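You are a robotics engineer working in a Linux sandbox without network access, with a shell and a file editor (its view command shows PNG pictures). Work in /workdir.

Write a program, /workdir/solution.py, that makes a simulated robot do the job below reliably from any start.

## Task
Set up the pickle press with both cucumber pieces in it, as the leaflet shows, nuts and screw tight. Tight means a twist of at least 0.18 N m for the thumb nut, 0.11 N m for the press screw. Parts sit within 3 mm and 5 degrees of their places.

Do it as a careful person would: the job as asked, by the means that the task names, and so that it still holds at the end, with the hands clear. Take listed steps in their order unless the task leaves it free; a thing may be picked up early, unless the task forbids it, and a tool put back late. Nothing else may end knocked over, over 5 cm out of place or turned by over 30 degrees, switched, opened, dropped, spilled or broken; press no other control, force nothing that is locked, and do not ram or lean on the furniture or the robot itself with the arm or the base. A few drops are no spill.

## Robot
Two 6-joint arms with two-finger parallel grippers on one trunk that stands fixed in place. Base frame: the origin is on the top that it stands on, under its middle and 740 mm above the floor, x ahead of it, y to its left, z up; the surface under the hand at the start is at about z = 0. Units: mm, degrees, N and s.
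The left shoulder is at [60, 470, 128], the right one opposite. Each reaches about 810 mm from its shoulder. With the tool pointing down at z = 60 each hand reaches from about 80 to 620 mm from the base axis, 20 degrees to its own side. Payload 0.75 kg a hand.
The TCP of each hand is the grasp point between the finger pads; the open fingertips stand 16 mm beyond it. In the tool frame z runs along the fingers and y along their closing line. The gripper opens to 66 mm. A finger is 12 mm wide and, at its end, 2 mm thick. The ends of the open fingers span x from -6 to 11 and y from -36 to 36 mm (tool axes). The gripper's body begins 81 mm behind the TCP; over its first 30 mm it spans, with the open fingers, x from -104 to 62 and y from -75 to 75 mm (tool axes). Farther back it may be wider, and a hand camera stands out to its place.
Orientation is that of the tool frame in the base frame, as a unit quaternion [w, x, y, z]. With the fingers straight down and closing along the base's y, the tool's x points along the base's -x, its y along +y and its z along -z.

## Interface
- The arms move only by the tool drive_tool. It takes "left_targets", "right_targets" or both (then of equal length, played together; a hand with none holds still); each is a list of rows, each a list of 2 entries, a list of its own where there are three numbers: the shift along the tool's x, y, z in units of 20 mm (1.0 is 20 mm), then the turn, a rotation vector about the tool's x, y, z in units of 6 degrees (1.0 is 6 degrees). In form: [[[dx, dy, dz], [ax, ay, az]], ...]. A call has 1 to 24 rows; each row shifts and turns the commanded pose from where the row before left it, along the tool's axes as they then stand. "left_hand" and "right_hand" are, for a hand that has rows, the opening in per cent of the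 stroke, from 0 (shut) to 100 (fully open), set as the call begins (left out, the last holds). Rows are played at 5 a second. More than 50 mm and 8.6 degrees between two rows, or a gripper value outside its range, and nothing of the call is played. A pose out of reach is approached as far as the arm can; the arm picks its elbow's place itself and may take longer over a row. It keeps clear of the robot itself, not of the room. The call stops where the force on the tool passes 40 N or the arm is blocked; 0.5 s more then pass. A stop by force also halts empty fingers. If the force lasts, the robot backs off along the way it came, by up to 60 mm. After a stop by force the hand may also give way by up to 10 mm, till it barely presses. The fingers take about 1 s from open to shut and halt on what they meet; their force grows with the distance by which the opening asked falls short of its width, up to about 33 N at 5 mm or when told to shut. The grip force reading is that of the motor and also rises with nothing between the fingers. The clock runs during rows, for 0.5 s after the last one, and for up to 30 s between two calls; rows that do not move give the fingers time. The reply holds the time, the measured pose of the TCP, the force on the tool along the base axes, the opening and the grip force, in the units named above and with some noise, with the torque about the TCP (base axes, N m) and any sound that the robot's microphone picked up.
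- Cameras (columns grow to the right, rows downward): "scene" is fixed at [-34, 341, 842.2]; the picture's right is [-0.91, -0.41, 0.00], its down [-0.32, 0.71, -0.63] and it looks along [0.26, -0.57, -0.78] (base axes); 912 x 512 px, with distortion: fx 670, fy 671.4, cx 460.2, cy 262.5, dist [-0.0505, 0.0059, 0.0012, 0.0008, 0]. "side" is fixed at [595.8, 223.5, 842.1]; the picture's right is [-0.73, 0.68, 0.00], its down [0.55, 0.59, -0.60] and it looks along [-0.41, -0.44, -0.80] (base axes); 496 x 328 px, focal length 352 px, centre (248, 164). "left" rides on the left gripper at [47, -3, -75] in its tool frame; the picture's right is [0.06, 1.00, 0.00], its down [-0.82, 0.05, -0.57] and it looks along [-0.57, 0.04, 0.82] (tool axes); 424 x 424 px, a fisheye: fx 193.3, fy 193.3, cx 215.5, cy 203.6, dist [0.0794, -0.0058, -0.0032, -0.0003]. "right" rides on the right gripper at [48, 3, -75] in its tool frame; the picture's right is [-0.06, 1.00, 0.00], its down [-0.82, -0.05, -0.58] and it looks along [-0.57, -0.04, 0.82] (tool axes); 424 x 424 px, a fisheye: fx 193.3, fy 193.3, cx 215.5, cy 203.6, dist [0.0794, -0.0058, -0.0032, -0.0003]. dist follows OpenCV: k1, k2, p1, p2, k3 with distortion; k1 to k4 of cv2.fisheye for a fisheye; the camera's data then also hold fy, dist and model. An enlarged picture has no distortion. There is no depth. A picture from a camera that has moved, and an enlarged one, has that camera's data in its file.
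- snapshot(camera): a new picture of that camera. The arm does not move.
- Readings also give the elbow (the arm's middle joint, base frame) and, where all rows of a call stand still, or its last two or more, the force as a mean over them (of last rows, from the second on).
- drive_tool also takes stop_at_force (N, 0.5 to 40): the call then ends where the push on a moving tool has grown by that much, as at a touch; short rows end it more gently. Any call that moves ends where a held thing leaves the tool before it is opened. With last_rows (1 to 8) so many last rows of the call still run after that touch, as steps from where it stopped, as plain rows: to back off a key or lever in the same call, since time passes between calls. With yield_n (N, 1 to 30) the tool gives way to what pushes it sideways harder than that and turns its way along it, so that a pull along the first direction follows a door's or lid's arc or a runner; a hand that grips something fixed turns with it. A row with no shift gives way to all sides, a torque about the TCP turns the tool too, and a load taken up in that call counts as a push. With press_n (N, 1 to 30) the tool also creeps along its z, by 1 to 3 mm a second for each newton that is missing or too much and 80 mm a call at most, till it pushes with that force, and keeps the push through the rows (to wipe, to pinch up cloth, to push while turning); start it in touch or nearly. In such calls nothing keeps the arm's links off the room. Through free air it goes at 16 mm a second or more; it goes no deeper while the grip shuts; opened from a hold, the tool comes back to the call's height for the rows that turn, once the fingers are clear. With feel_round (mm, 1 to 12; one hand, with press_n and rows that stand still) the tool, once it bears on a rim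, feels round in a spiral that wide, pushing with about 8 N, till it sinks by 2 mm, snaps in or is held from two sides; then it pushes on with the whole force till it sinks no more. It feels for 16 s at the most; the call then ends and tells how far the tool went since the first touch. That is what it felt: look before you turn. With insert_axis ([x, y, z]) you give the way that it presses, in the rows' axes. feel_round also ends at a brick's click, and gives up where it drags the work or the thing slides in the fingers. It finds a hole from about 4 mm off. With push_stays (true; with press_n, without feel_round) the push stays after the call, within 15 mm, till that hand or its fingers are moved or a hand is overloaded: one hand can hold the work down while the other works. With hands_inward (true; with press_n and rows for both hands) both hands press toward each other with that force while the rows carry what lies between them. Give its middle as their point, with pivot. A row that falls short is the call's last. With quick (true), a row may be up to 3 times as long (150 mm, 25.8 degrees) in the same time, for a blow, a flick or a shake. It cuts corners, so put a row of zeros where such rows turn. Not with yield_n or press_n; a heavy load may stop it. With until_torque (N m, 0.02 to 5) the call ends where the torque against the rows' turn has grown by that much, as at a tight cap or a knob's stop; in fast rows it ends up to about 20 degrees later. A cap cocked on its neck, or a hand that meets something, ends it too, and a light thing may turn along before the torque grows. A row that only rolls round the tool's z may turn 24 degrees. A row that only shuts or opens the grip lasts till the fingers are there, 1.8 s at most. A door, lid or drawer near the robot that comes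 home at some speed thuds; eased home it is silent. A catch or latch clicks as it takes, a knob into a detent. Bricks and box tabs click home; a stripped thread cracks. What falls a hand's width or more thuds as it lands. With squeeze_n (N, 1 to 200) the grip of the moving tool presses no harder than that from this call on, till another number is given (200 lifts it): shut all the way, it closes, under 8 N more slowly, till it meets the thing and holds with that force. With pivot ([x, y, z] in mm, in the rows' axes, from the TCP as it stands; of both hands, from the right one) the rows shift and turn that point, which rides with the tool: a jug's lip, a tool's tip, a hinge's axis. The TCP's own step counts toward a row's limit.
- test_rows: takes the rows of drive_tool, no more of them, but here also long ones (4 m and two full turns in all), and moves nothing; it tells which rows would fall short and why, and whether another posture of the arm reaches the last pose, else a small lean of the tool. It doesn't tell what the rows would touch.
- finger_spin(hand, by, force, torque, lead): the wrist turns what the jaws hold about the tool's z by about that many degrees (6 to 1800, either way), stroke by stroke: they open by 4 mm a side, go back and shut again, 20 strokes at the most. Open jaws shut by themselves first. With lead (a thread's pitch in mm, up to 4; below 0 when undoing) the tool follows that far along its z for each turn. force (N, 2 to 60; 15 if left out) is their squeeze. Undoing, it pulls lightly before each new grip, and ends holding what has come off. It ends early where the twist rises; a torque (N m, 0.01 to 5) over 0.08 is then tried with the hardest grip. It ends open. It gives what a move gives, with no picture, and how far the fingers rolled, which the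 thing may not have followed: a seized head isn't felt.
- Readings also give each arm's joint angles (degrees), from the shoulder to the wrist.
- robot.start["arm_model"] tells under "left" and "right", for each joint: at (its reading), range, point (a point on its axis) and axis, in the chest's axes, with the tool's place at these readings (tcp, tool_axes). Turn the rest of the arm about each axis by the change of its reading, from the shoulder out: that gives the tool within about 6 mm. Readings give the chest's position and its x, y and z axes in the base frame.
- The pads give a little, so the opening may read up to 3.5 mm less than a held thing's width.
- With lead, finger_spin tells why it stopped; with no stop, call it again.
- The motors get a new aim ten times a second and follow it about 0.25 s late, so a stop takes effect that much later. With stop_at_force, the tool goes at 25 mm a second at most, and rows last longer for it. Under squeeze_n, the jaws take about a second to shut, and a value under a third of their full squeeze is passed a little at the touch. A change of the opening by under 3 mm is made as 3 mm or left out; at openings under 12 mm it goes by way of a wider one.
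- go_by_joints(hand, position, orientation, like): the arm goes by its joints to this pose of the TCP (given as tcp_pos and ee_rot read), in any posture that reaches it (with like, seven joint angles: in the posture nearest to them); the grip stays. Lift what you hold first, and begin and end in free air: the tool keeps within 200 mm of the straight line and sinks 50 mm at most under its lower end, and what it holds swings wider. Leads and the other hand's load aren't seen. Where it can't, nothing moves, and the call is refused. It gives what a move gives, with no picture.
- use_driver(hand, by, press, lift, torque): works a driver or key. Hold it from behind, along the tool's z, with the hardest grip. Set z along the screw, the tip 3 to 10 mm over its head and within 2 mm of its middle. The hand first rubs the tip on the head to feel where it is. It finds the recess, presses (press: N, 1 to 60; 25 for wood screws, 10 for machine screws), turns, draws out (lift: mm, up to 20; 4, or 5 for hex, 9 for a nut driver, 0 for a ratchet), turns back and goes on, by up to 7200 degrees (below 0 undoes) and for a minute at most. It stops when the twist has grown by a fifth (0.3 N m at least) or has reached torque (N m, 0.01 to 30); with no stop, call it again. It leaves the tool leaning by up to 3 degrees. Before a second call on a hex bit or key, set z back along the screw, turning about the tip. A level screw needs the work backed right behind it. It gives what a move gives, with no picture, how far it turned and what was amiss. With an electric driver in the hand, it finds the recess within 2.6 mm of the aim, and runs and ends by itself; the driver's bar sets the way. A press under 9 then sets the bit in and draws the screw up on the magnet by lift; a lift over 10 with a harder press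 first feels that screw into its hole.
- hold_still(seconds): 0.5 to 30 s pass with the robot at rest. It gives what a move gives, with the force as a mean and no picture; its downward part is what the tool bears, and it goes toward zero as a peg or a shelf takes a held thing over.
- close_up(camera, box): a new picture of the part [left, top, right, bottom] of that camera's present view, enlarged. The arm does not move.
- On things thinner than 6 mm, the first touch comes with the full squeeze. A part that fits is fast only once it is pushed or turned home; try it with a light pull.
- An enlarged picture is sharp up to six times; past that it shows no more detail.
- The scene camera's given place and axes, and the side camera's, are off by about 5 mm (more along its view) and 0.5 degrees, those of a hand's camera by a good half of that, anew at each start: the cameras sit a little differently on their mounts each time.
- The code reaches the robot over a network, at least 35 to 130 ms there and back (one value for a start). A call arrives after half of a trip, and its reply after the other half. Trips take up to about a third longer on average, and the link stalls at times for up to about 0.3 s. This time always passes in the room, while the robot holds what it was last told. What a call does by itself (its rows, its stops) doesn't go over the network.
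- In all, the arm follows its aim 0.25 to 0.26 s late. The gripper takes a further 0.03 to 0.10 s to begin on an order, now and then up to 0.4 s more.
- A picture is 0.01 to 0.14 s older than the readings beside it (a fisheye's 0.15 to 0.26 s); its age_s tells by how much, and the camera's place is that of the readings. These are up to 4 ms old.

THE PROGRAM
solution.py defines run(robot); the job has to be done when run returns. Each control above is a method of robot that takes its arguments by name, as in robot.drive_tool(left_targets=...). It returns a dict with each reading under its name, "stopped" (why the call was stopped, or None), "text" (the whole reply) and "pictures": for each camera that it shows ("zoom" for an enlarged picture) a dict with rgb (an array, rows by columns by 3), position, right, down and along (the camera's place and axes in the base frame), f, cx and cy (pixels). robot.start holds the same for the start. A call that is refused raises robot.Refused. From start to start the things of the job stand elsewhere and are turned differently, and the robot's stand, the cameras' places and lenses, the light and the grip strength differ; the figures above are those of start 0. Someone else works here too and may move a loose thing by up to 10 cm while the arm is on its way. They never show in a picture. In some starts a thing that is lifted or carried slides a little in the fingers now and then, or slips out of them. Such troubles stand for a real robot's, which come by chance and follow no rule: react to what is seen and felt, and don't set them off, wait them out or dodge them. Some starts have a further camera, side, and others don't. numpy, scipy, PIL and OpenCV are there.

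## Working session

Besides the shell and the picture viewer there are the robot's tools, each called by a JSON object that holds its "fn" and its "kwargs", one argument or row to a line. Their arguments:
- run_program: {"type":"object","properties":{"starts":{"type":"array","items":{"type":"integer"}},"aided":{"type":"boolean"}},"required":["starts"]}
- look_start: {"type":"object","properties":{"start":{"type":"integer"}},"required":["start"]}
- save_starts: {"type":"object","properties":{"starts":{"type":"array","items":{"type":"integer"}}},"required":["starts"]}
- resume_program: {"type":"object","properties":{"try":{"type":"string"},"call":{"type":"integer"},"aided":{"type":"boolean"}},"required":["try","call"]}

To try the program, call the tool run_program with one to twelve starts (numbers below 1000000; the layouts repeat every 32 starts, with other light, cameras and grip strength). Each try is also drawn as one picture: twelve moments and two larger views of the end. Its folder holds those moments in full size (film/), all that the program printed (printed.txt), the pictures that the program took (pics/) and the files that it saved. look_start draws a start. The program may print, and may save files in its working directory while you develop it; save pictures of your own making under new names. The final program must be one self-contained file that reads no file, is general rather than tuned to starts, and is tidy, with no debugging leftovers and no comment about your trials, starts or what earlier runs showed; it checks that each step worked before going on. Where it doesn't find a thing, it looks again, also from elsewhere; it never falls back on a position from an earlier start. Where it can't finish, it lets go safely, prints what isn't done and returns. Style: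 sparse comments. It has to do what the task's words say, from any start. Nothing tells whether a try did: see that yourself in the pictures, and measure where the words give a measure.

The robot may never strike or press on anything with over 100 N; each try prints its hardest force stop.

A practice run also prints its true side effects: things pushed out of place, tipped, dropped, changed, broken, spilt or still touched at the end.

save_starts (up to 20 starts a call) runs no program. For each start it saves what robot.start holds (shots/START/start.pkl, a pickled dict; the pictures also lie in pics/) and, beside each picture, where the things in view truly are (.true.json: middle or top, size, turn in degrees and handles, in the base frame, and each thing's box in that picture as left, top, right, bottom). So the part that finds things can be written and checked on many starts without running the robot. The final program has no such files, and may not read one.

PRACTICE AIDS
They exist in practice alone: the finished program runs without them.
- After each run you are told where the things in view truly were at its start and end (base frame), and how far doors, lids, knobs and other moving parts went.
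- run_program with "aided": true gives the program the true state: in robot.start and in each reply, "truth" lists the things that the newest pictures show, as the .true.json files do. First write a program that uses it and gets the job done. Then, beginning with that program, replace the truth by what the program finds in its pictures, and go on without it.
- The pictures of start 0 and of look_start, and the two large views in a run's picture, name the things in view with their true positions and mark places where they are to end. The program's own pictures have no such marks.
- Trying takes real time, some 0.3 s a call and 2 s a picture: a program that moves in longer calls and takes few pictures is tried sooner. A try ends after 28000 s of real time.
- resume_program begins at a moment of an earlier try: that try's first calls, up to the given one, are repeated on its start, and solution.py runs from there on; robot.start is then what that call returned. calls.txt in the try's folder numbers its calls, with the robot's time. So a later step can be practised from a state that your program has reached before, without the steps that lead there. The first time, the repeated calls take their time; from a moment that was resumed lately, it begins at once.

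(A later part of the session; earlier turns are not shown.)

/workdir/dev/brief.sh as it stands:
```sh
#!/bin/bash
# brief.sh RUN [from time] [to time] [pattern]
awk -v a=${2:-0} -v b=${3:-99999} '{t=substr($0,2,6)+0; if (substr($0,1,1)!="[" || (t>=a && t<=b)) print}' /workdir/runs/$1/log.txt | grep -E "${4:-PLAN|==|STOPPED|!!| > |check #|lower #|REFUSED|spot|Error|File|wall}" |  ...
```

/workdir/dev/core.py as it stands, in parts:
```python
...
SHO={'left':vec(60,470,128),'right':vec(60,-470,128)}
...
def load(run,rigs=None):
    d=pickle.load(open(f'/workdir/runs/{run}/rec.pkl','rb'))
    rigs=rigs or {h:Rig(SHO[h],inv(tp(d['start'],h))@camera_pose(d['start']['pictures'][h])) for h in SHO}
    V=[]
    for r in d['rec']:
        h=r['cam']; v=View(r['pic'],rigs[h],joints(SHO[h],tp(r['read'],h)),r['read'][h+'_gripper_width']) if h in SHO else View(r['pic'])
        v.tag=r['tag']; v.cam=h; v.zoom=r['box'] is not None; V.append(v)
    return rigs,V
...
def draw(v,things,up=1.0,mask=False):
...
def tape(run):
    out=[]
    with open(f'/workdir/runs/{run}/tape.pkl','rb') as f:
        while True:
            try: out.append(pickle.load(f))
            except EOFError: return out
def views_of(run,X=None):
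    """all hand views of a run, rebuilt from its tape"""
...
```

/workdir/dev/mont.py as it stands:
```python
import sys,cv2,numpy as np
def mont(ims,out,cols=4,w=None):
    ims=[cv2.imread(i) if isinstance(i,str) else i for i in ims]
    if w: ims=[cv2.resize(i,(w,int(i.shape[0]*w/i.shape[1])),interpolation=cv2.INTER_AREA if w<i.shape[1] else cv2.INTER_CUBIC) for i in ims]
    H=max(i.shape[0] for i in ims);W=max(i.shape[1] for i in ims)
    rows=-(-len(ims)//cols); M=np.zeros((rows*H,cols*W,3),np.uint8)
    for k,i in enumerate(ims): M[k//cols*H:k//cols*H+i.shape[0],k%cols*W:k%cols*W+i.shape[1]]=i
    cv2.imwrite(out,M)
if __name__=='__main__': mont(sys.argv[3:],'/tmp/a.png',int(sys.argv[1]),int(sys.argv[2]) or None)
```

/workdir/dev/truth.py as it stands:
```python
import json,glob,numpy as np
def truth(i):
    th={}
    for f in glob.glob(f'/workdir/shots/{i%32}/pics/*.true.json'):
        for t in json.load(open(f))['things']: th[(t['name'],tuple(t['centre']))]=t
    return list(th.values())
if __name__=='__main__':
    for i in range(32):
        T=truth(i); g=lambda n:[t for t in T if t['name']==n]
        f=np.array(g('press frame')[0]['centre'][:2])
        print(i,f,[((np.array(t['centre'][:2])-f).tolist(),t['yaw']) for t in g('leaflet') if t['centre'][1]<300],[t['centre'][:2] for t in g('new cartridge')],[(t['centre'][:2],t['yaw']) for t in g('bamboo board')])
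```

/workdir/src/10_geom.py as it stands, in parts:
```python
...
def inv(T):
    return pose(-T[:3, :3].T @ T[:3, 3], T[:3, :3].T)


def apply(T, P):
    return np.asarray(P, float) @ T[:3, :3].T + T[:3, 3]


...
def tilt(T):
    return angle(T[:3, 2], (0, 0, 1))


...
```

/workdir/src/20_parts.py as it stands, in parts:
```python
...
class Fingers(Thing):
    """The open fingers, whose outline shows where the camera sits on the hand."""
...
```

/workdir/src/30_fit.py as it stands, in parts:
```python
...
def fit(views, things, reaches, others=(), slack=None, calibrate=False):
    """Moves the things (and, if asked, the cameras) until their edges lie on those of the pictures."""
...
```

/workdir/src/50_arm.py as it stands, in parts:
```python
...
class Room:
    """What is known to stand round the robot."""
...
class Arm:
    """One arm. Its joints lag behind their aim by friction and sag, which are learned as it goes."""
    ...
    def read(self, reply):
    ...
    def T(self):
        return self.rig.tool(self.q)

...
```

```bash
cd /workdir && cat > dev/strokes.py <<'E'
# nut position in the tool at each closing before a stroke, and how the stroke ended
import sys,re; sys.path.insert(0,'/workdir/dev')
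from core import *
import os
for run in sys.argv[1:]:
    Tp=[x for x in tape(run) if 'refused' not in x[2]]
    root,n0=run,0
    while os.path.exists(f'/workdir/runs/{root}/base.txt'):
        root,n=open(f'/workdir/runs/{root}/base.txt').read().split(); n0=n0 or int(n)
    s0=pickle.load(open(f'/workdir/runs/{root}/tape.pkl','rb'))[2]
    class R: start=s0
    arms={h:Arm(R,h,Room()) for h in SHO}; X=pickle.load(open(f'/workdir/runs/{run}/rigs.pkl','rb'))
    for h in X: arms[h].rig.x=np.array(X[h])
    seen={int(m[1]):np.array(m[2].split(),float) for m in re.finditer(r'refit #(\d+) True nut \[([^\]]*)\]',open(f'/workdir/runs/{run}/log.txt').read())}
    print(run,X['right'][8:].round(1),X['left'][8:].round(1)); p=None
    for n,(name,k,r) in enumerate(Tp,n0):
        if n in seen: p=seen[n]
        if 'until_torque' in k and p is not None:
            h='left' if 'left_targets' in k else 'right'; a=arms[h]
            a.read(Tp[n-n0-1][2]); T0,q0,w0=a.T,a.q,a.width; a.read(r)
            if w0>33: continue
            top=apply(inv(T0),p+(0,0,16))
            print(' ',n,h[0],'top in tool',top.round(1),'lean %.0f'%(180-tilt(T0)),'w',w0,a.width,'dq',(a.q-q0).round(1),'dT',(a.T[:3,3]-T0[:3,3]).round(0),'LOST' if 'held thing' in (r['stopped'] or '') else 'torque' if r['stopped'] else '')
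E
python3 dev/strokes.py 034_start68 034_start70 034_start74 034_start69 034_start75 | sed 's/  */ /g; s/\[ /[/g'
```

```text
034_start68 [3.8 -0.4 -4.6 0.1 0. -0.1] [2.8 2.7 -5.8 0.2 -0.1 -0.1]
 228 r top in tool [-0.9 -0.3 8.4] lean 1 w 26.2 26.2 dq [-0. 0.1 -0. 0.1 -0.4 323.2] dT [1. 1. -0.] 
 234 r top in tool [-0.3 -0.8 7.5] lean 1 w 26.2 26.2 dq [0. 0.3 -0.2 0. 0.1 322.8] dT [0. 1. -1.] 
 238 r top in tool [0.7 -0.6 6.1] lean 0 w 26.2 26.2 dq [0. 0.2 -0. -0.1 -0. 323.4] dT [0. 0. -2.] 
 242 r top in tool [0.6 -1. 3.7] lean 0 w 26.2 26.2 dq [0.1 0.3 -0.3 -0.1 0.3 322.8] dT [0. 0. -1.] 
 248 r top in tool [1.5 -0.5 5.9] lean 0 w 26.2 26.2 dq [0.1 0.4 -0.3 -0.3 0.2 323.4] dT [1. -0. -2.] 
 252 r top in tool [-0.2 -0.7 5. ] lean 0 w 26.2 26.2 dq [0.1 0.3 -0.1 -0.1 0.2 323.2] dT [-0. 0. -1.] 
 257 r top in tool [1.6 -0.6 6. ] lean 0 w 26.2 26.4 dq [0.1 0.3 -0. 0.3 -0.2 250.1] dT [-1. 2. -2.] torque
 324 l top in tool [-1.9 0.8 2. ] lean 2 w 26.4 0.0 dq [0.4 0.1 -0.3 0.3 0.9 155. ] dT [2. 5. -0.] LOST
 349 l top in tool [3.7 0.5 7.3] lean 6 w 26.4 26.8 dq [-0.1 1.1 -1.3 0.1 0.1 323.6] dT [2. -3. -4.] 
 353 l top in tool [0.5 0.9 6.5] lean 6 w 26.2 26.4 dq [0. 0.8 -0.1 -0. 0.4 322.8] dT [-1. 1. -8.] 
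034_start70 [3.9 2.1 -13.3 -0.4 -0.7 -0. ] [-1.7 0.1 -0.2 0. -0.3 -0.1]
 212 r top in tool [-0.6 -2. 2.1] lean 0 w 26.8 0.9 dq [1.2 0.2 0. 1.1 -0.2 272.4] dT [-12. 8. -2.] LOST
 250 r top in tool [-4.6 -1.6 7. ] lean 1 w 24.5 0.0 dq [-0.5 0. 0.2 -0.5 -0.2 93.4] dT [6. -4. -1.] LOST
 289 r top in tool [-3.1 -2. 5.5] lean 0 w 26.2 13.9 dq [-0.9 0. 0.2 -0.7 0.1 67.3] dT [8. -7. -2.] LOST
 328 r top in tool [-0.8 -1.7 6.4] lean 1 w 26.2 6.3 dq [-0.7 0.1 -0.1 -1.2 -0.3 76.2] dT [9. -5. -0.] LOST
 367 r top in tool [-3.9 -1.7 3.5] lean 1 w 26.4 2.3 dq [-0.9 -0. 0. -0.9 -0.1 72.1] dT [10. -6. 0.] LOST
 408 r top in tool [-1.1 -1.7 4.9] lean 1 w 26.4 26.4 dq [0.5 0.2 0.1 0.7 -0.4 323.3] dT [-5. 5. -2.] 
 413 r top in tool [-0.1 -1.8 5.9] lean 0 w 26.2 26.2 dq [0.2 0.5 -0.6 -0.1 0.4 323.3] dT [-1. 1. -1.] 
 417 r top in tool [0.9 -1.5 6.6] lean 0 w 26.2 26.2 dq [-0. 0.4 -0.1 0.1 0.1 323.5] dT [-0. -0. -3.] 
 421 r top in tool [-0.3 -1.5 6.6] lean 0 w 26.2 26.2 dq [0.2 0.2 0.5 0.3 -0.8 323.5] dT [-2. 2. -5.] 
 426 r top in tool [-0.5 -0.2 7.3] lean 0 w 26.2 26.2 dq [0.3 0.7 -0.7 0.1 0.1 323.4] dT [-2. 3. -3.] 
 463 r top in tool [-0.7 -2.1 2.8] lean 0 w 27.0 26.6 dq [-0.1 0.1 0.2 -0. -0.1 33.4] dT [1. -1. -2.] torque
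 494 r top in tool [-0.8 -1.8 5.9] lean 1 w 26.2 8.0 dq [-0.8 0.1 0.2 -0.5 -0.3 67.8] dT [8. -4. -2.] LOST
 527 r top in tool [0.8 -1.7 7.3] lean 2 w 26.2 26.8 dq [-0. 0.1 -0. 0. -0.2 9.6] dT [0. 1. -1.] torque
 571 r top in tool [0.3 -1.6 5.2] lean 0 w 26.2 26.2 dq [-0. 0.2 0. 0.2 0.1 323.2] dT [-1. -0. -1.] 
 575 r top in tool [0.9 -1.4 6.1] lean 0 w 26.2 26.2 dq [-0.1 0.3 -0. 0.2 0.3 323. ] dT [-1. -0. -2.] 
 579 r top in tool [-0.6 -1.4 6.2] lean 0 w 26.2 26.2 dq [0.1 0.2 0. 0.2 -0.2 322.5] dT [-0. 1. -2.] 
 583 r top in tool [1.2 -1.2 6.1] lean 0 w 26.2 26.2 dq [0.1 0.2 0. -0.1 0.2 322.9] dT [-1. -0. -1.] 
 587 r top in tool [-0.6 -1.6 7.1] lean 0 w 26.2 0.0 dq [-0.3 0.2 0. -0.4 0.6 127.6] dT [1. -4. -2.] LOST
 624 r top in tool [-0.9 -2.2 6.6] lean 1 w 26.2 0.9 dq [-0.4 0.1 -0.1 -0.3 0.4 118.1] dT [3. -3. -1.] LOST
 681 r top in tool [-4.2 -1.5 6.9] lean 1 w 24.5 0.0 dq [-0.3 0.3 -0.1 -0.2 0.8 109. ] dT [1. -4. -2.] LOST
 745 r top in tool [0.2 -1.7 5.1] lean 0 w 26.8 26.2 dq [0.1 0.4 0.1 0.1 -0.1 323.1] dT [-1. 1. -3.] 
 749 r top in tool [0.6 -1.3 5.7] lean 0 w 26.2 27.0 dq [0.1 0.4 -0.2 0.2 -0. 320.2] dT [-0. 2. -2.] torque
034_start74 [-5.3 1.6 7.2 -0. -0. -0. ] [-0.5 -1.5 -3.1 -0.1 0. 0. ]
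 189 r top in tool [0.3 -0.3 8.3] lean 0 w 27.2 27.2 dq [0.1 0.2 -0.1 0. 0. 323.1] dT [-0. 0. -1.] 
 193 r top in tool [-0.3 0.2 7.5] lean 0 w 27.2 27.2 dq [0. 0.2 -0. -0. 0. 323. ] dT [-0. 0. -1.] 
 197 r top in tool [-1.3 0.2 7. ] lean 0 w 27.2 26.9 dq [0.1 0.1 0. 0.1 0.1 322.9] dT [-1. 0. -1.] 
 201 r top in tool [-0.8 0.3 4.4] lean 0 w 26.9 26.9 dq [-0. 0.2 0. 0.2 0. 323.4] dT [-0. 0. -1.] 
 206 r top in tool [0.6 0.2 7.2] lean 0 w 27.2 26.2 dq [-0.1 0.7 -0.1 -0.1 0.4 323. ] dT [-0. -1. -4.] 
 211 r top in tool [0.3 0.4 7.9] lean 0 w 26.2 26.2 dq [-0. 0.2 -0. 0.1 0. 323.6] dT [-0. -0. -1.] 
 215 r top in tool [-0.2 0.2 5.9] lean 0 w 26.2 26.2 dq [-0. 0.2 -0.1 0.2 0.2 237.3] dT [-1. 0. -1.] torque
 255 r top in tool [0.2 0.1 2.5] lean 2 w 26.9 26.2 dq [0.1 0.3 0.7 0. -0.7 323.4] dT [-0. 1. -7.] 
 260 r top in tool [0.2 0.7 9.1] lean 2 w 26.2 26.2 dq [0. 0.5 -0. -0.1 0. 322.9] dT [-0. 0. -5.] 
 265 r top in tool [-0.2 0.4 7.1] lean 2 w 26.2 26.6 dq [-0. 0.5 0. 0.1 0.1 322.9] dT [-0. -0. -5.] 
 270 r top in tool [1.4 0.6 8.7] lean 2 w 26.2 26.2 dq [0. 0.4 -0.2 -0.1 -0.1 323.5] dT [1. 0. -3.] 
 276 r top in tool [-1.5 0.3 12.2] lean 3 w 26.2 26.2 dq [0.1 1.2 -0.2 0.1 0.3 323.1] dT [-1. 0. -10.] 
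 295 r top in tool [-0.1 -0.2 -1. ] lean 8 w 27.5 26.9 dq [-0. -0.1 0.1 -0.1 -0.2 4.3] dT [1. 0. 1.] torque
 336 r top in tool [-0.1 -0.3 1.2] lean 8 w 26.6 26.9 dq [-0.1 -0. -0.2 0.1 0.8 97. ] dT [-0. -3. 1.] torque
 416 l top in tool [-4.3 0.2 5.2] lean 3 w 24.3 0.0 dq [-1. 0.1 0.1 -0.9 0.1 93.6] dT [-11. -8. -1.] LOST
 457 l top in tool [1. 0. 9.7] lean 2 w 26.2 26.6 dq [0.3 0.1 0.5 -0. 0.3 210.4] dT [1. 4. -4.] torque
 488 l top in tool [-2.6 0.3 4.5] lean 3 w 26.6 0.0 dq [-0.9 0. -0.1 -0.8 0.5 74.7] dT [-10. -6. 0.] LOST
034_start69 [3.7 -0.4 -3.1 -0.1 -0. 0. ] [-0.2 3.6 -0.3 -0. -0.1 0. ]
 239 r top in tool [1.2 0.3 6.2] lean 0 w 27.4 27.4 dq [-0.1 0.1 0.2 -0. -0. 323.2] dT [-0. -1. -2.] 
 243 r top in tool [-0.2 0.3 6.8] lean 0 w 27.4 27.4 dq [0. 0.2 -0. -0.1 0. 323.4] dT [0. 0. -1.] 
 247 r top in tool [-0.4 0.2 6.2] lean 0 w 27.4 27.4 dq [0. 0.1 0. -0.1 0. 323.1] dT [-0. -0. -1.] 
 251 r top in tool [-1. 0. 5.7] lean 0 w 27.4 27.4 dq [0.1 0.1 0.1 -0.1 -0.2 323. ] dT [-0. 0. -2.] 
 255 r top in tool [-0.4 0.2 5.2] lean 0 w 27.4 27.4 dq [0. 0.1 0.1 -0.1 -0.1 323.4] dT [0. -0. -1.] 
 259 r top in tool [-0.5 0.3 5.6] lean 0 w 27.4 27.4 dq [0.1 0.1 -0. -0.1 -0. 323.2] dT [-0. 0. -1.] 
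 263 r top in tool [-0.8 0.2 6.2] lean 0 w 27.4 25.9 dq [0.5 0.1 0.1 0.5 -0.2 260.7] dT [-3. 5. -1.] torque
 317 r top in tool [-1. 0.5 4.9] lean 0 w 27.0 27.0 dq [0. 0.1 -0.7 -0. 0.6 323.2] dT [-0. 0. 2.] 
 321 r top in tool [-1.2 0.2 4.3] lean 0 w 26.3 26.3 dq [0. 0. 0.1 -0. -0.1 323.1] dT [-0. 0. -1.] 
 325 r top in tool [-0.9 0.4 3.6] lean 0 w 26.3 26.3 dq [0. 0.3 -0.4 -0.1 0.3 323.2] dT [-0. 0. -1.] 
 329 r top in tool [-1.9 0.2 8. ] lean 0 w 26.3 26.3 dq [0. 0.1 -0. 0.1 -0. 323.2] dT [-0. 0. -1.] 
 334 r top in tool [1. -0.1 8.8] lean 0 w 26.3 26.3 dq [-0. 0.8 -1.3 -0.1 0.8 323.4] dT [1. 1. -1.] 
 340 r top in tool [2. 0.4 5.1] lean 1 w 26.3 26.3 dq [-0.1 0.3 -0.3 0. 0.1 323.1] dT [1. -0. -1.] 
 344 r top in tool [0.6 0.2 4.3] lean 0 w 26.3 26.3 dq [-0.1 0.5 -0.7 0.2 0.7 323.3] dT [-0. -0. -1.] 
 349 r top in tool [-0.7 0.4 6.2] lean 1 w 26.3 25.9 dq [0.4 0.3 0. 0.7 -0.4 267.5] dT [-4. 5. -3.] torque
034_start75 [2.9 -0.2 -1.5 0. 0.1 0.1] [-1. 1.5 -1.2 0. -0. -0. ]
 203 r top in tool [0.4 0.1 9.4] lean 1 w 27.4 27.4 dq [0. 0.1 -0.1 -0.1 0.1 322.8] dT [0. -0. -1.] 
 209 r top in tool [-0.4 0.2 4.7] lean 0 w 27.4 27.4 dq [-0. 0.1 -0. 0. -0. 323. ] dT [0. -0. -1.] 
 213 r top in tool [0.5 -0.1 3.4] lean 0 w 27.5 27.5 dq [-0.1 0.4 -0.3 0.1 0.3 323.3] dT [0. -0. -2.] 
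 218 r top in tool [-0.9 0. 8.6] lean 0 w 27.5 27.5 dq [-0. 0.2 -0. 0.1 0.1 323.1] dT [-0. -0. -1.] 
 222 r top in tool [0.1 -0.1 4. ] lean 0 w 27.5 27.5 dq [0. 0.3 -0.2 -0.1 0.1 323.3] dT [0. 0. -2.] 
 227 r top in tool [1. -0.1 7.8] lean 0 w 27.5 27.5 dq [-0.1 0.4 -0.4 0. 0.4 323.1] dT [1. -0. -2.] 
 232 r top in tool [0.4 0.1 6.6] lean 0 w 27.5 26.4 dq [-0.1 0.4 -0.6 -0.2 0.3 248.4] dT [2. -0. -1.] torque
 287 r top in tool [-1. -0.1 5.3] lean 0 w 27.5 26.9 dq [-0.1 0.1 0.1 0.2 -0.2 323.2] dT [0. 0. -1.] 
 291 r top in tool [-1.4 -0. 5.4] lean 0 w 26.9 26.3 dq [-0. 0.1 0.1 0. -0.6 323.1] dT [2. 1. -1.] 
 295 r top in tool [-0.7 0.1 6.4] lean 0 w 26.3 26.3 dq [-0.1 0.1 0. 0.2 -0.1 323.1] dT [0. 0. -1.] 
 299 r top in tool [-1.8 0. 5.9] lean 0 w 26.3 26.3 dq [0.1 0.1 0.1 0. -0.1 323.2] dT [-0. 0. -1.] 
 303 r top in tool [-1.4 0.2 6.2] lean 0 w 26.3 26.3 dq [-0. 0.1 0.1 0.1 -0.1 323.3] dT [-0. 0. -1.] 
 307 r top in tool [-0.9 0.1 5.9] lean 0 w 26.3 26.3 dq [0.1 0.1 0.1 -0.1 -0.1 323. ] dT [-0. 0. -1.] 
 311 r top in tool [-0.5 0.1 5.8] lean 0 w 26.3 26.6 dq [0.3 0.1 0.1 0.3 -0.2 249.4] dT [-1. 3. -1.] torque
```

```bash
cd /workdir && cat > /tmp/f.py <<'E'
import sys; sys.path.insert(0,'/workdir/dev')
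from core import *
ims=[]
for run in ['034_start70','034_start74','034_start68','034_start69']:
    arms,V=views_of(run)
    v=[v for v in V if v.zoom and v.cam=='right'][0]
    f=Fingers(v); ims.append(draw(v,[f]))
    fit([v],[f],(10,6,3,1.5,1)); print(run,v.n,arms['right'].rig.x[8:],(inv(v.tool)@f.T)[:3,3],f.support,f.seen,f.spread)
    out=[]
    for v in [v for v in V if not v.zoom and v.cam=='right' and v.width>30]:
        f=Fingers(v); fit([v],[f],(4,2,1)); out.append(np.r_[(inv(v.tool)@f.T)[:3,3],f.support,v.width])
    out=np.array(out); 
    for sel in (out[:,4]>60,out[:,4]<60): print('  wide',sel.sum(),np.median(out[sel],0),out[sel].std(0))
mont(ims,'/tmp/a.png',2,620)
E
python3 /tmp/f.py
```

```text
034_start70 7 [  3.91   2.06 -13.26  -0.44  -0.75  -0.  ] [-2.23  1.54  2.24] 0.6578947368421053 50 [0.2  0.12 0.44 0.   0.   0.  ]
  wide 39 [ 1.98 -1.53 -7.1   0.96 65.9 ] [0.78 0.63 1.83 0.11 0.16]
  wide 49 [ 1.64 -1.53 -6.3   0.94 43.9 ] [0.37 0.31 0.9  0.12 1.74]
034_start74 7 [-5.28  1.63  7.19 -0.03 -0.05 -0.04] [-0.46  0.32 -0.03] 0.9836065573770492 60 [0.11 0.06 0.17 0.   0.   0.  ]
  wide 27 [-0.24  0.25  0.02  0.98 65.9 ] [0.06 0.02 0.16 0.08 0.11]
  wide 29 [-0.39  0.24  0.51  0.98 44.2 ] [0.15 0.04 0.52 0.09 6.27]
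034_start68 7 [ 3.76 -0.38 -4.56  0.05  0.03 -0.07] [ 0.17 -0.35  0.28] 1.0 72 [0.12 0.06 0.21 0.   0.   0.  ]
  wide 26 [ 0.46 -0.43  0.24  0.99 65.9 ] [0.05 0.02 0.08 0.03 0.15]
  wide 9 [ 0.19 -0.47  1.09  0.98 44.3 ] [0.07 0.08 0.18 0.08 3.52]
034_start69 7 [ 3.75 -0.43 -3.14 -0.06 -0.02  0.01] [-0.86  0.44 -0.05] 1.0 70 [0.13 0.06 0.21 0.   0.   0.  ]
  wide 30 [-0.62  0.39 -0.14  0.97 65.9 ] [0.12 0.06 0.38 0.08 0.  ]
  wide 25 [-0.84  0.34  0.46  0.96 44.3 ] [0.25 0.09 0.68 0.1  6.67]
```

View /tmp/a.png

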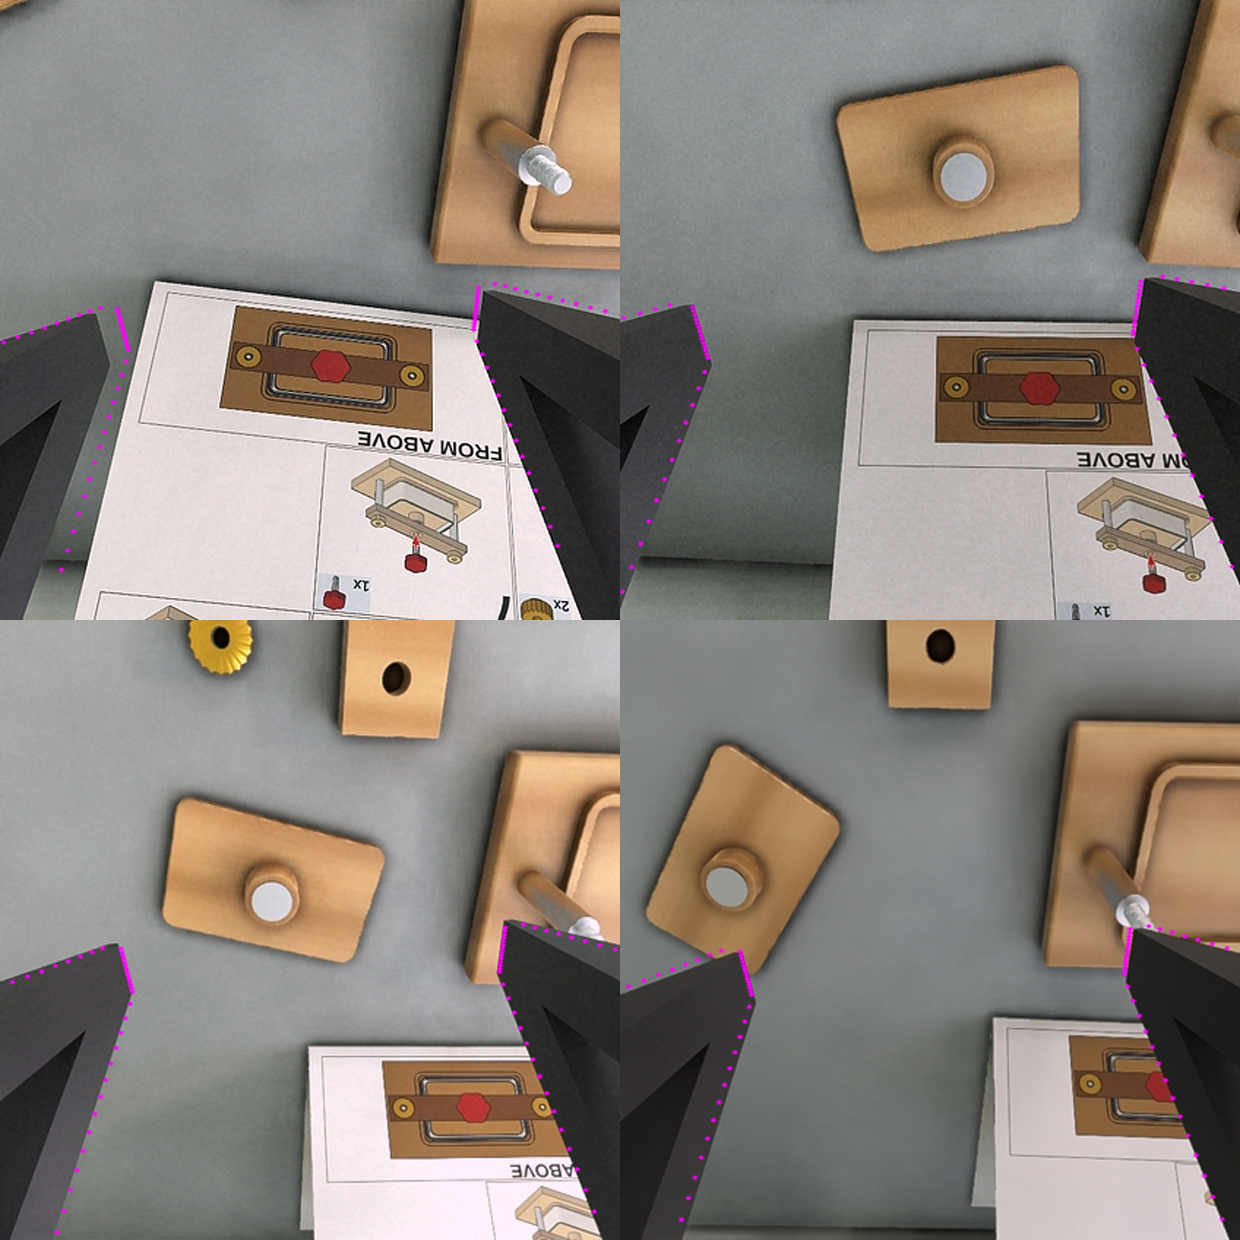

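```bash
cd /workdir && for s in 032_start64 032_start65 034_start68 034_start69 034_start70 034_start71 034_start72 034_start73 034_start74 034_start75; do echo -n "$s: "; grep -E "PLAN|refit #[0-9]+ (True|False) (frame|yoke)" runs/$s/log.txt | sed -E 's/.*PLAN (...).*/|\1/; s/.*refit #[0-9]+ (T|F)[a-z]+ (.).* s([0-9.]+\/[0-9]+).*/\1\2\3/' | sed 's/Tf0//; s/Tf1.00/1/' | tr '\n' ' ' | cut -c1-520; echo; done; bash dev/brief.sh 034_start71 100 190 "PLAN|refit|check|lower|spot" | cut -c1-170
```

```text
032_start64: |dis 1/35 .81/116 |cuc 1/50 .89/65 |cuc .97/62 .82/74 |lid .96/79 .91/180 |yok Ty1.00/336 Ty0.87/208 .99/96 .99/173 Ty0.74/242 |nut .99/161 .84/107 |nut |nut .96/178 .88/125 |scr Ty0.65/62 Ty0.69/66 Ty0.59/48 

032_start65: |dis .95/40 .92/142 |cuc .97/68 .94/108 |cuc .82/61 .58/57 |lid .98/97 .85/156 |yok Ty1.00/338 Ty0.69/160 .85/94 .97/168 Ty0.76/243 |nut |nut .99/142 .98/118 |nut |nut .96/183 1/158 |scr Ty0.73/72 Ty0.75/80 Ty0.73/76 Ty0.74/77 Ty0.74/77 |scr |scr Ty0.70/69 Ty0.76/73 Ty0.80/77 Ty0.75/72 Ty0.75/71 |scr |scr Ty0.79/69 Ty0.70/64 Fy0.44/33 

034_start68: |dis .85/34 .86/134 |cuc .99/67 .81/82 |cuc |cuc .96/72 .90/94 |lid .94/124 .85/156 |yok Ty1.00/344 Ty0.89/211 .85/99 .96/170 Ty0.75/247 |nut .97/187 .95/134 |nut |nut .89/173 Ff0.89/173 .89/122 Ff0.89/122 .76/71 .70/95 

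034_start69: |dis .87/33 .74/110 |cuc .97/69 .90/105 |cuc |cuc .95/81 .74/112 |lid .88/117 .81/166 |yok Ty1.00/350 |yok Ty1.00/341 Ty0.84/205 .85/99 .98/169 Ty0.74/239 |nut .93/177 .85/138 |nut .93/140 .97/152 |scr |scr Ty0.79/105 Ty0.73/90 Ty0.46/39 Ty0.45/38 

034_start70: |dis .93/40 .83/155 |cuc .82/58 .77/104 |cuc |cuc |cuc |cuc |cuc |cuc .75/85 .91/116 |lid .95/123 .80/155 |yok Ty1.00/349 Ty0.75/174 .95/96 .98/171 Ty0.77/255 |nut .97/169 Ff0.97/169 .90/138 .96/136 |nut .97/186 .78/118 Ff0.78/118 .53/91 |nut Ff0.53/91 .46/72 .79/108 .93/141 |scr |scr |scr |scr Fy0.77/255 Ty0.60/72 Ty0.58/54 

034_start71: |dis Ff0.86/3489 .71/41 Ff0.71/41 Ff0.71/41 |cuc .67/35 Ff0.67/35 .87/122 |cuc |cuc |cuc |cuc |cuc |cuc |cuc |cuc |cuc 

034_start72: |dis .86/66 .87/148 |cuc 1/43 .95/78 |cuc .83/40 .71/101 |lid 1/87 .92/210 |yok Ty1.00/310 Ty0.88/201 .88/92 .99/172 Ty0.77/251 |nut .96/179 .86/135 |nut |nut |nut .84/119 .84/115 |scr Ty0.89/94 Ty0.77/76 Fy0.77/76 Fy0.77/76 

034_start73: |dis .97/35 .91/139 |cuc 1/44 .77/72 |cuc .98/53 .98/106 |lid .88/81 .95/199 |yok Ty0.91/330 Ty0.76/227 1/81 .96/185 Ty0.76/266 |nut |nut .94/177 .91/128 |nut .97/168 .92/130 |scr |scr Ty0.48/59 Ty0.49/60 Ty0.52/61 Ty0.52/61 Ty0.53/62 Ty0.53/62 Ty0.53/58 Ty0.53/58 Ty0.48/51 Ty0.48/51 Ty0.53/61 Ty0.53/61 Ty0.55/46 

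034_start74: |dis .93/69 .88/129 |cuc .92/99 .86/98 |cuc |cuc .97/68 .74/106 |lid .92/119 .97/147 |yok Ty1.00/321 Ty0.75/172 .97/84 .98/160 Ty0.82/255 |nut .92/154 1/160 |nut .95/122 Ff0.95/122 .89/122 .62/81 |nut Ff0.62/81 .67/105 .99/107 |scr Ty0.93/88 Ty0.77/74 Ty0.48/42 Ty0.49/43 

034_start75: |dis .87/45 .89/170 |cuc 1/61 .88/91 |cuc |cuc .83/94 .80/101 |lid .84/112 .92/139 |yok Ty0.99/343 Ty0.79/201 .94/100 .94/165 Ty0.71/235 |nut .78/146 .93/154 |nut .93/165 .99/141 |scr Ty0.69/94 Ty0.64/80 Ty0.46/38 Ty0.46/38 

[117.7] == checkpoint survey call 51
[117.7] PLAN dish [373.87 114.27 0.39] left final=True cost 4.0 lean 0 G [-20. -41. 42.] goal [346.15 -68.01 22.47]
[127.4] refit #55 True dish [374.34 114.36 0.61] h168.3 t0.1 s0.98/163 TRUE [374.0, 112.0, 25.0] 168.0 0
[143.9] refit #65 True dish [345.74 -69.85 47.88] h-90.0 t0.1 s0.97/108 TRUE [345.0, -72.0, 71.0] -90.0 1
[143.9] refit #65 False frame [346.24 -68.02 0.47] h90.2 t0.2 s0.86/3489 TRUE [382.0, -121.0, 62.0] -109.0 0
[143.9] refit #65 True frame [282.54 -32.02 0.46] h90.2 t0.2 s0.71/41 TRUE [382.0, -121.0, 62.0] -109.0 0
[155.5] lower #71 [0.67 -2.17 1.43 0.83 0. -0.13] F [-3.3 7.5 -2. ]
[160.0] refit #76 False frame [282.54 -32.02 0.46] h90.2 t0.2 s0.71/41 TRUE [382.0, -121.0, 62.0] -109.0 0
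[160.0] refit #76 False frame [282.54 -32.02 0.46] h90.2 t0.2 s0.71/41 TRUE [382.0, -121.0, 62.0] -109.0 0
[160.0] refit #76 True dish [282.1 -34.46 21.57] h-90.4 t0.2 s0.89/154 TRUE [282.0, -37.0, 44.0] -91.0 3
[160.0] check #76 [-0.36 -2.45 -0.89 -0.05 0.1 -0.64]
[163.3] == checkpoint seat_dish call 77
[163.3] PLAN cucumber [84.52 113.6 13.41] left final=True cost 1.5 lean 0 G [-9. -0. 0.] goal [299.04 -34.54 44.61]
[175.3] refit #80 True cucumber [83.75 115.5 15.75] h132.9 t88.3 s0.97/195 TRUE [84.0, 113.0, 15.0] -48.0 0
[186.1] refit #88 True cucumber [299.45 -37.53 106.68] h88.4 t93.4 s0.97/156 TRUE [298.0, -40.0, 107.0] -91.0 24
[186.1] refit #88 True frame [281.06 -32.52 0.38] h90.1 t0.3 s0.67/35 TRUE [382.0, -121.0, 62.0] -109.0 0
```

```bash
cd /workdir && cat > /tmp/f.py <<'E'
import sys; sys.path.insert(0,'/workdir/dev')
from core import *
import re
ims=[]
for run in ['034_start71','034_start69','034_start72']:
    arms,V=views_of(run)
    L=open(f'/workdir/runs/{run}/log.txt').read()
    ns=[int(m[1]) for m in re.finditer(r'refit #(\d+) \w+ frame',L)]
    ns=sorted(set(ns)); print(run,ns)
    for n in ([ns[0],ns[1]] if run.endswith('71') else [ns[0],ns[2],ns[6],ns[8],ns[10]]):
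        v=[v for v in V if not v.zoom and v.n<=n][-1]; ims.append(draw(v,[]))
mont(ims,'/tmp/a.png',4,400)
E
python3 /tmp/f.py
```

```text
034_start71 [65, 76, 88, 99]
034_start69 [61, 76, 92, 105, 123, 138, 154, 168, 196, 210, 227, 292, 303, 381]
034_start72 [61, 72, 84, 92, 103, 114, 128, 140, 151, 165, 177, 233, 256, 323]
```

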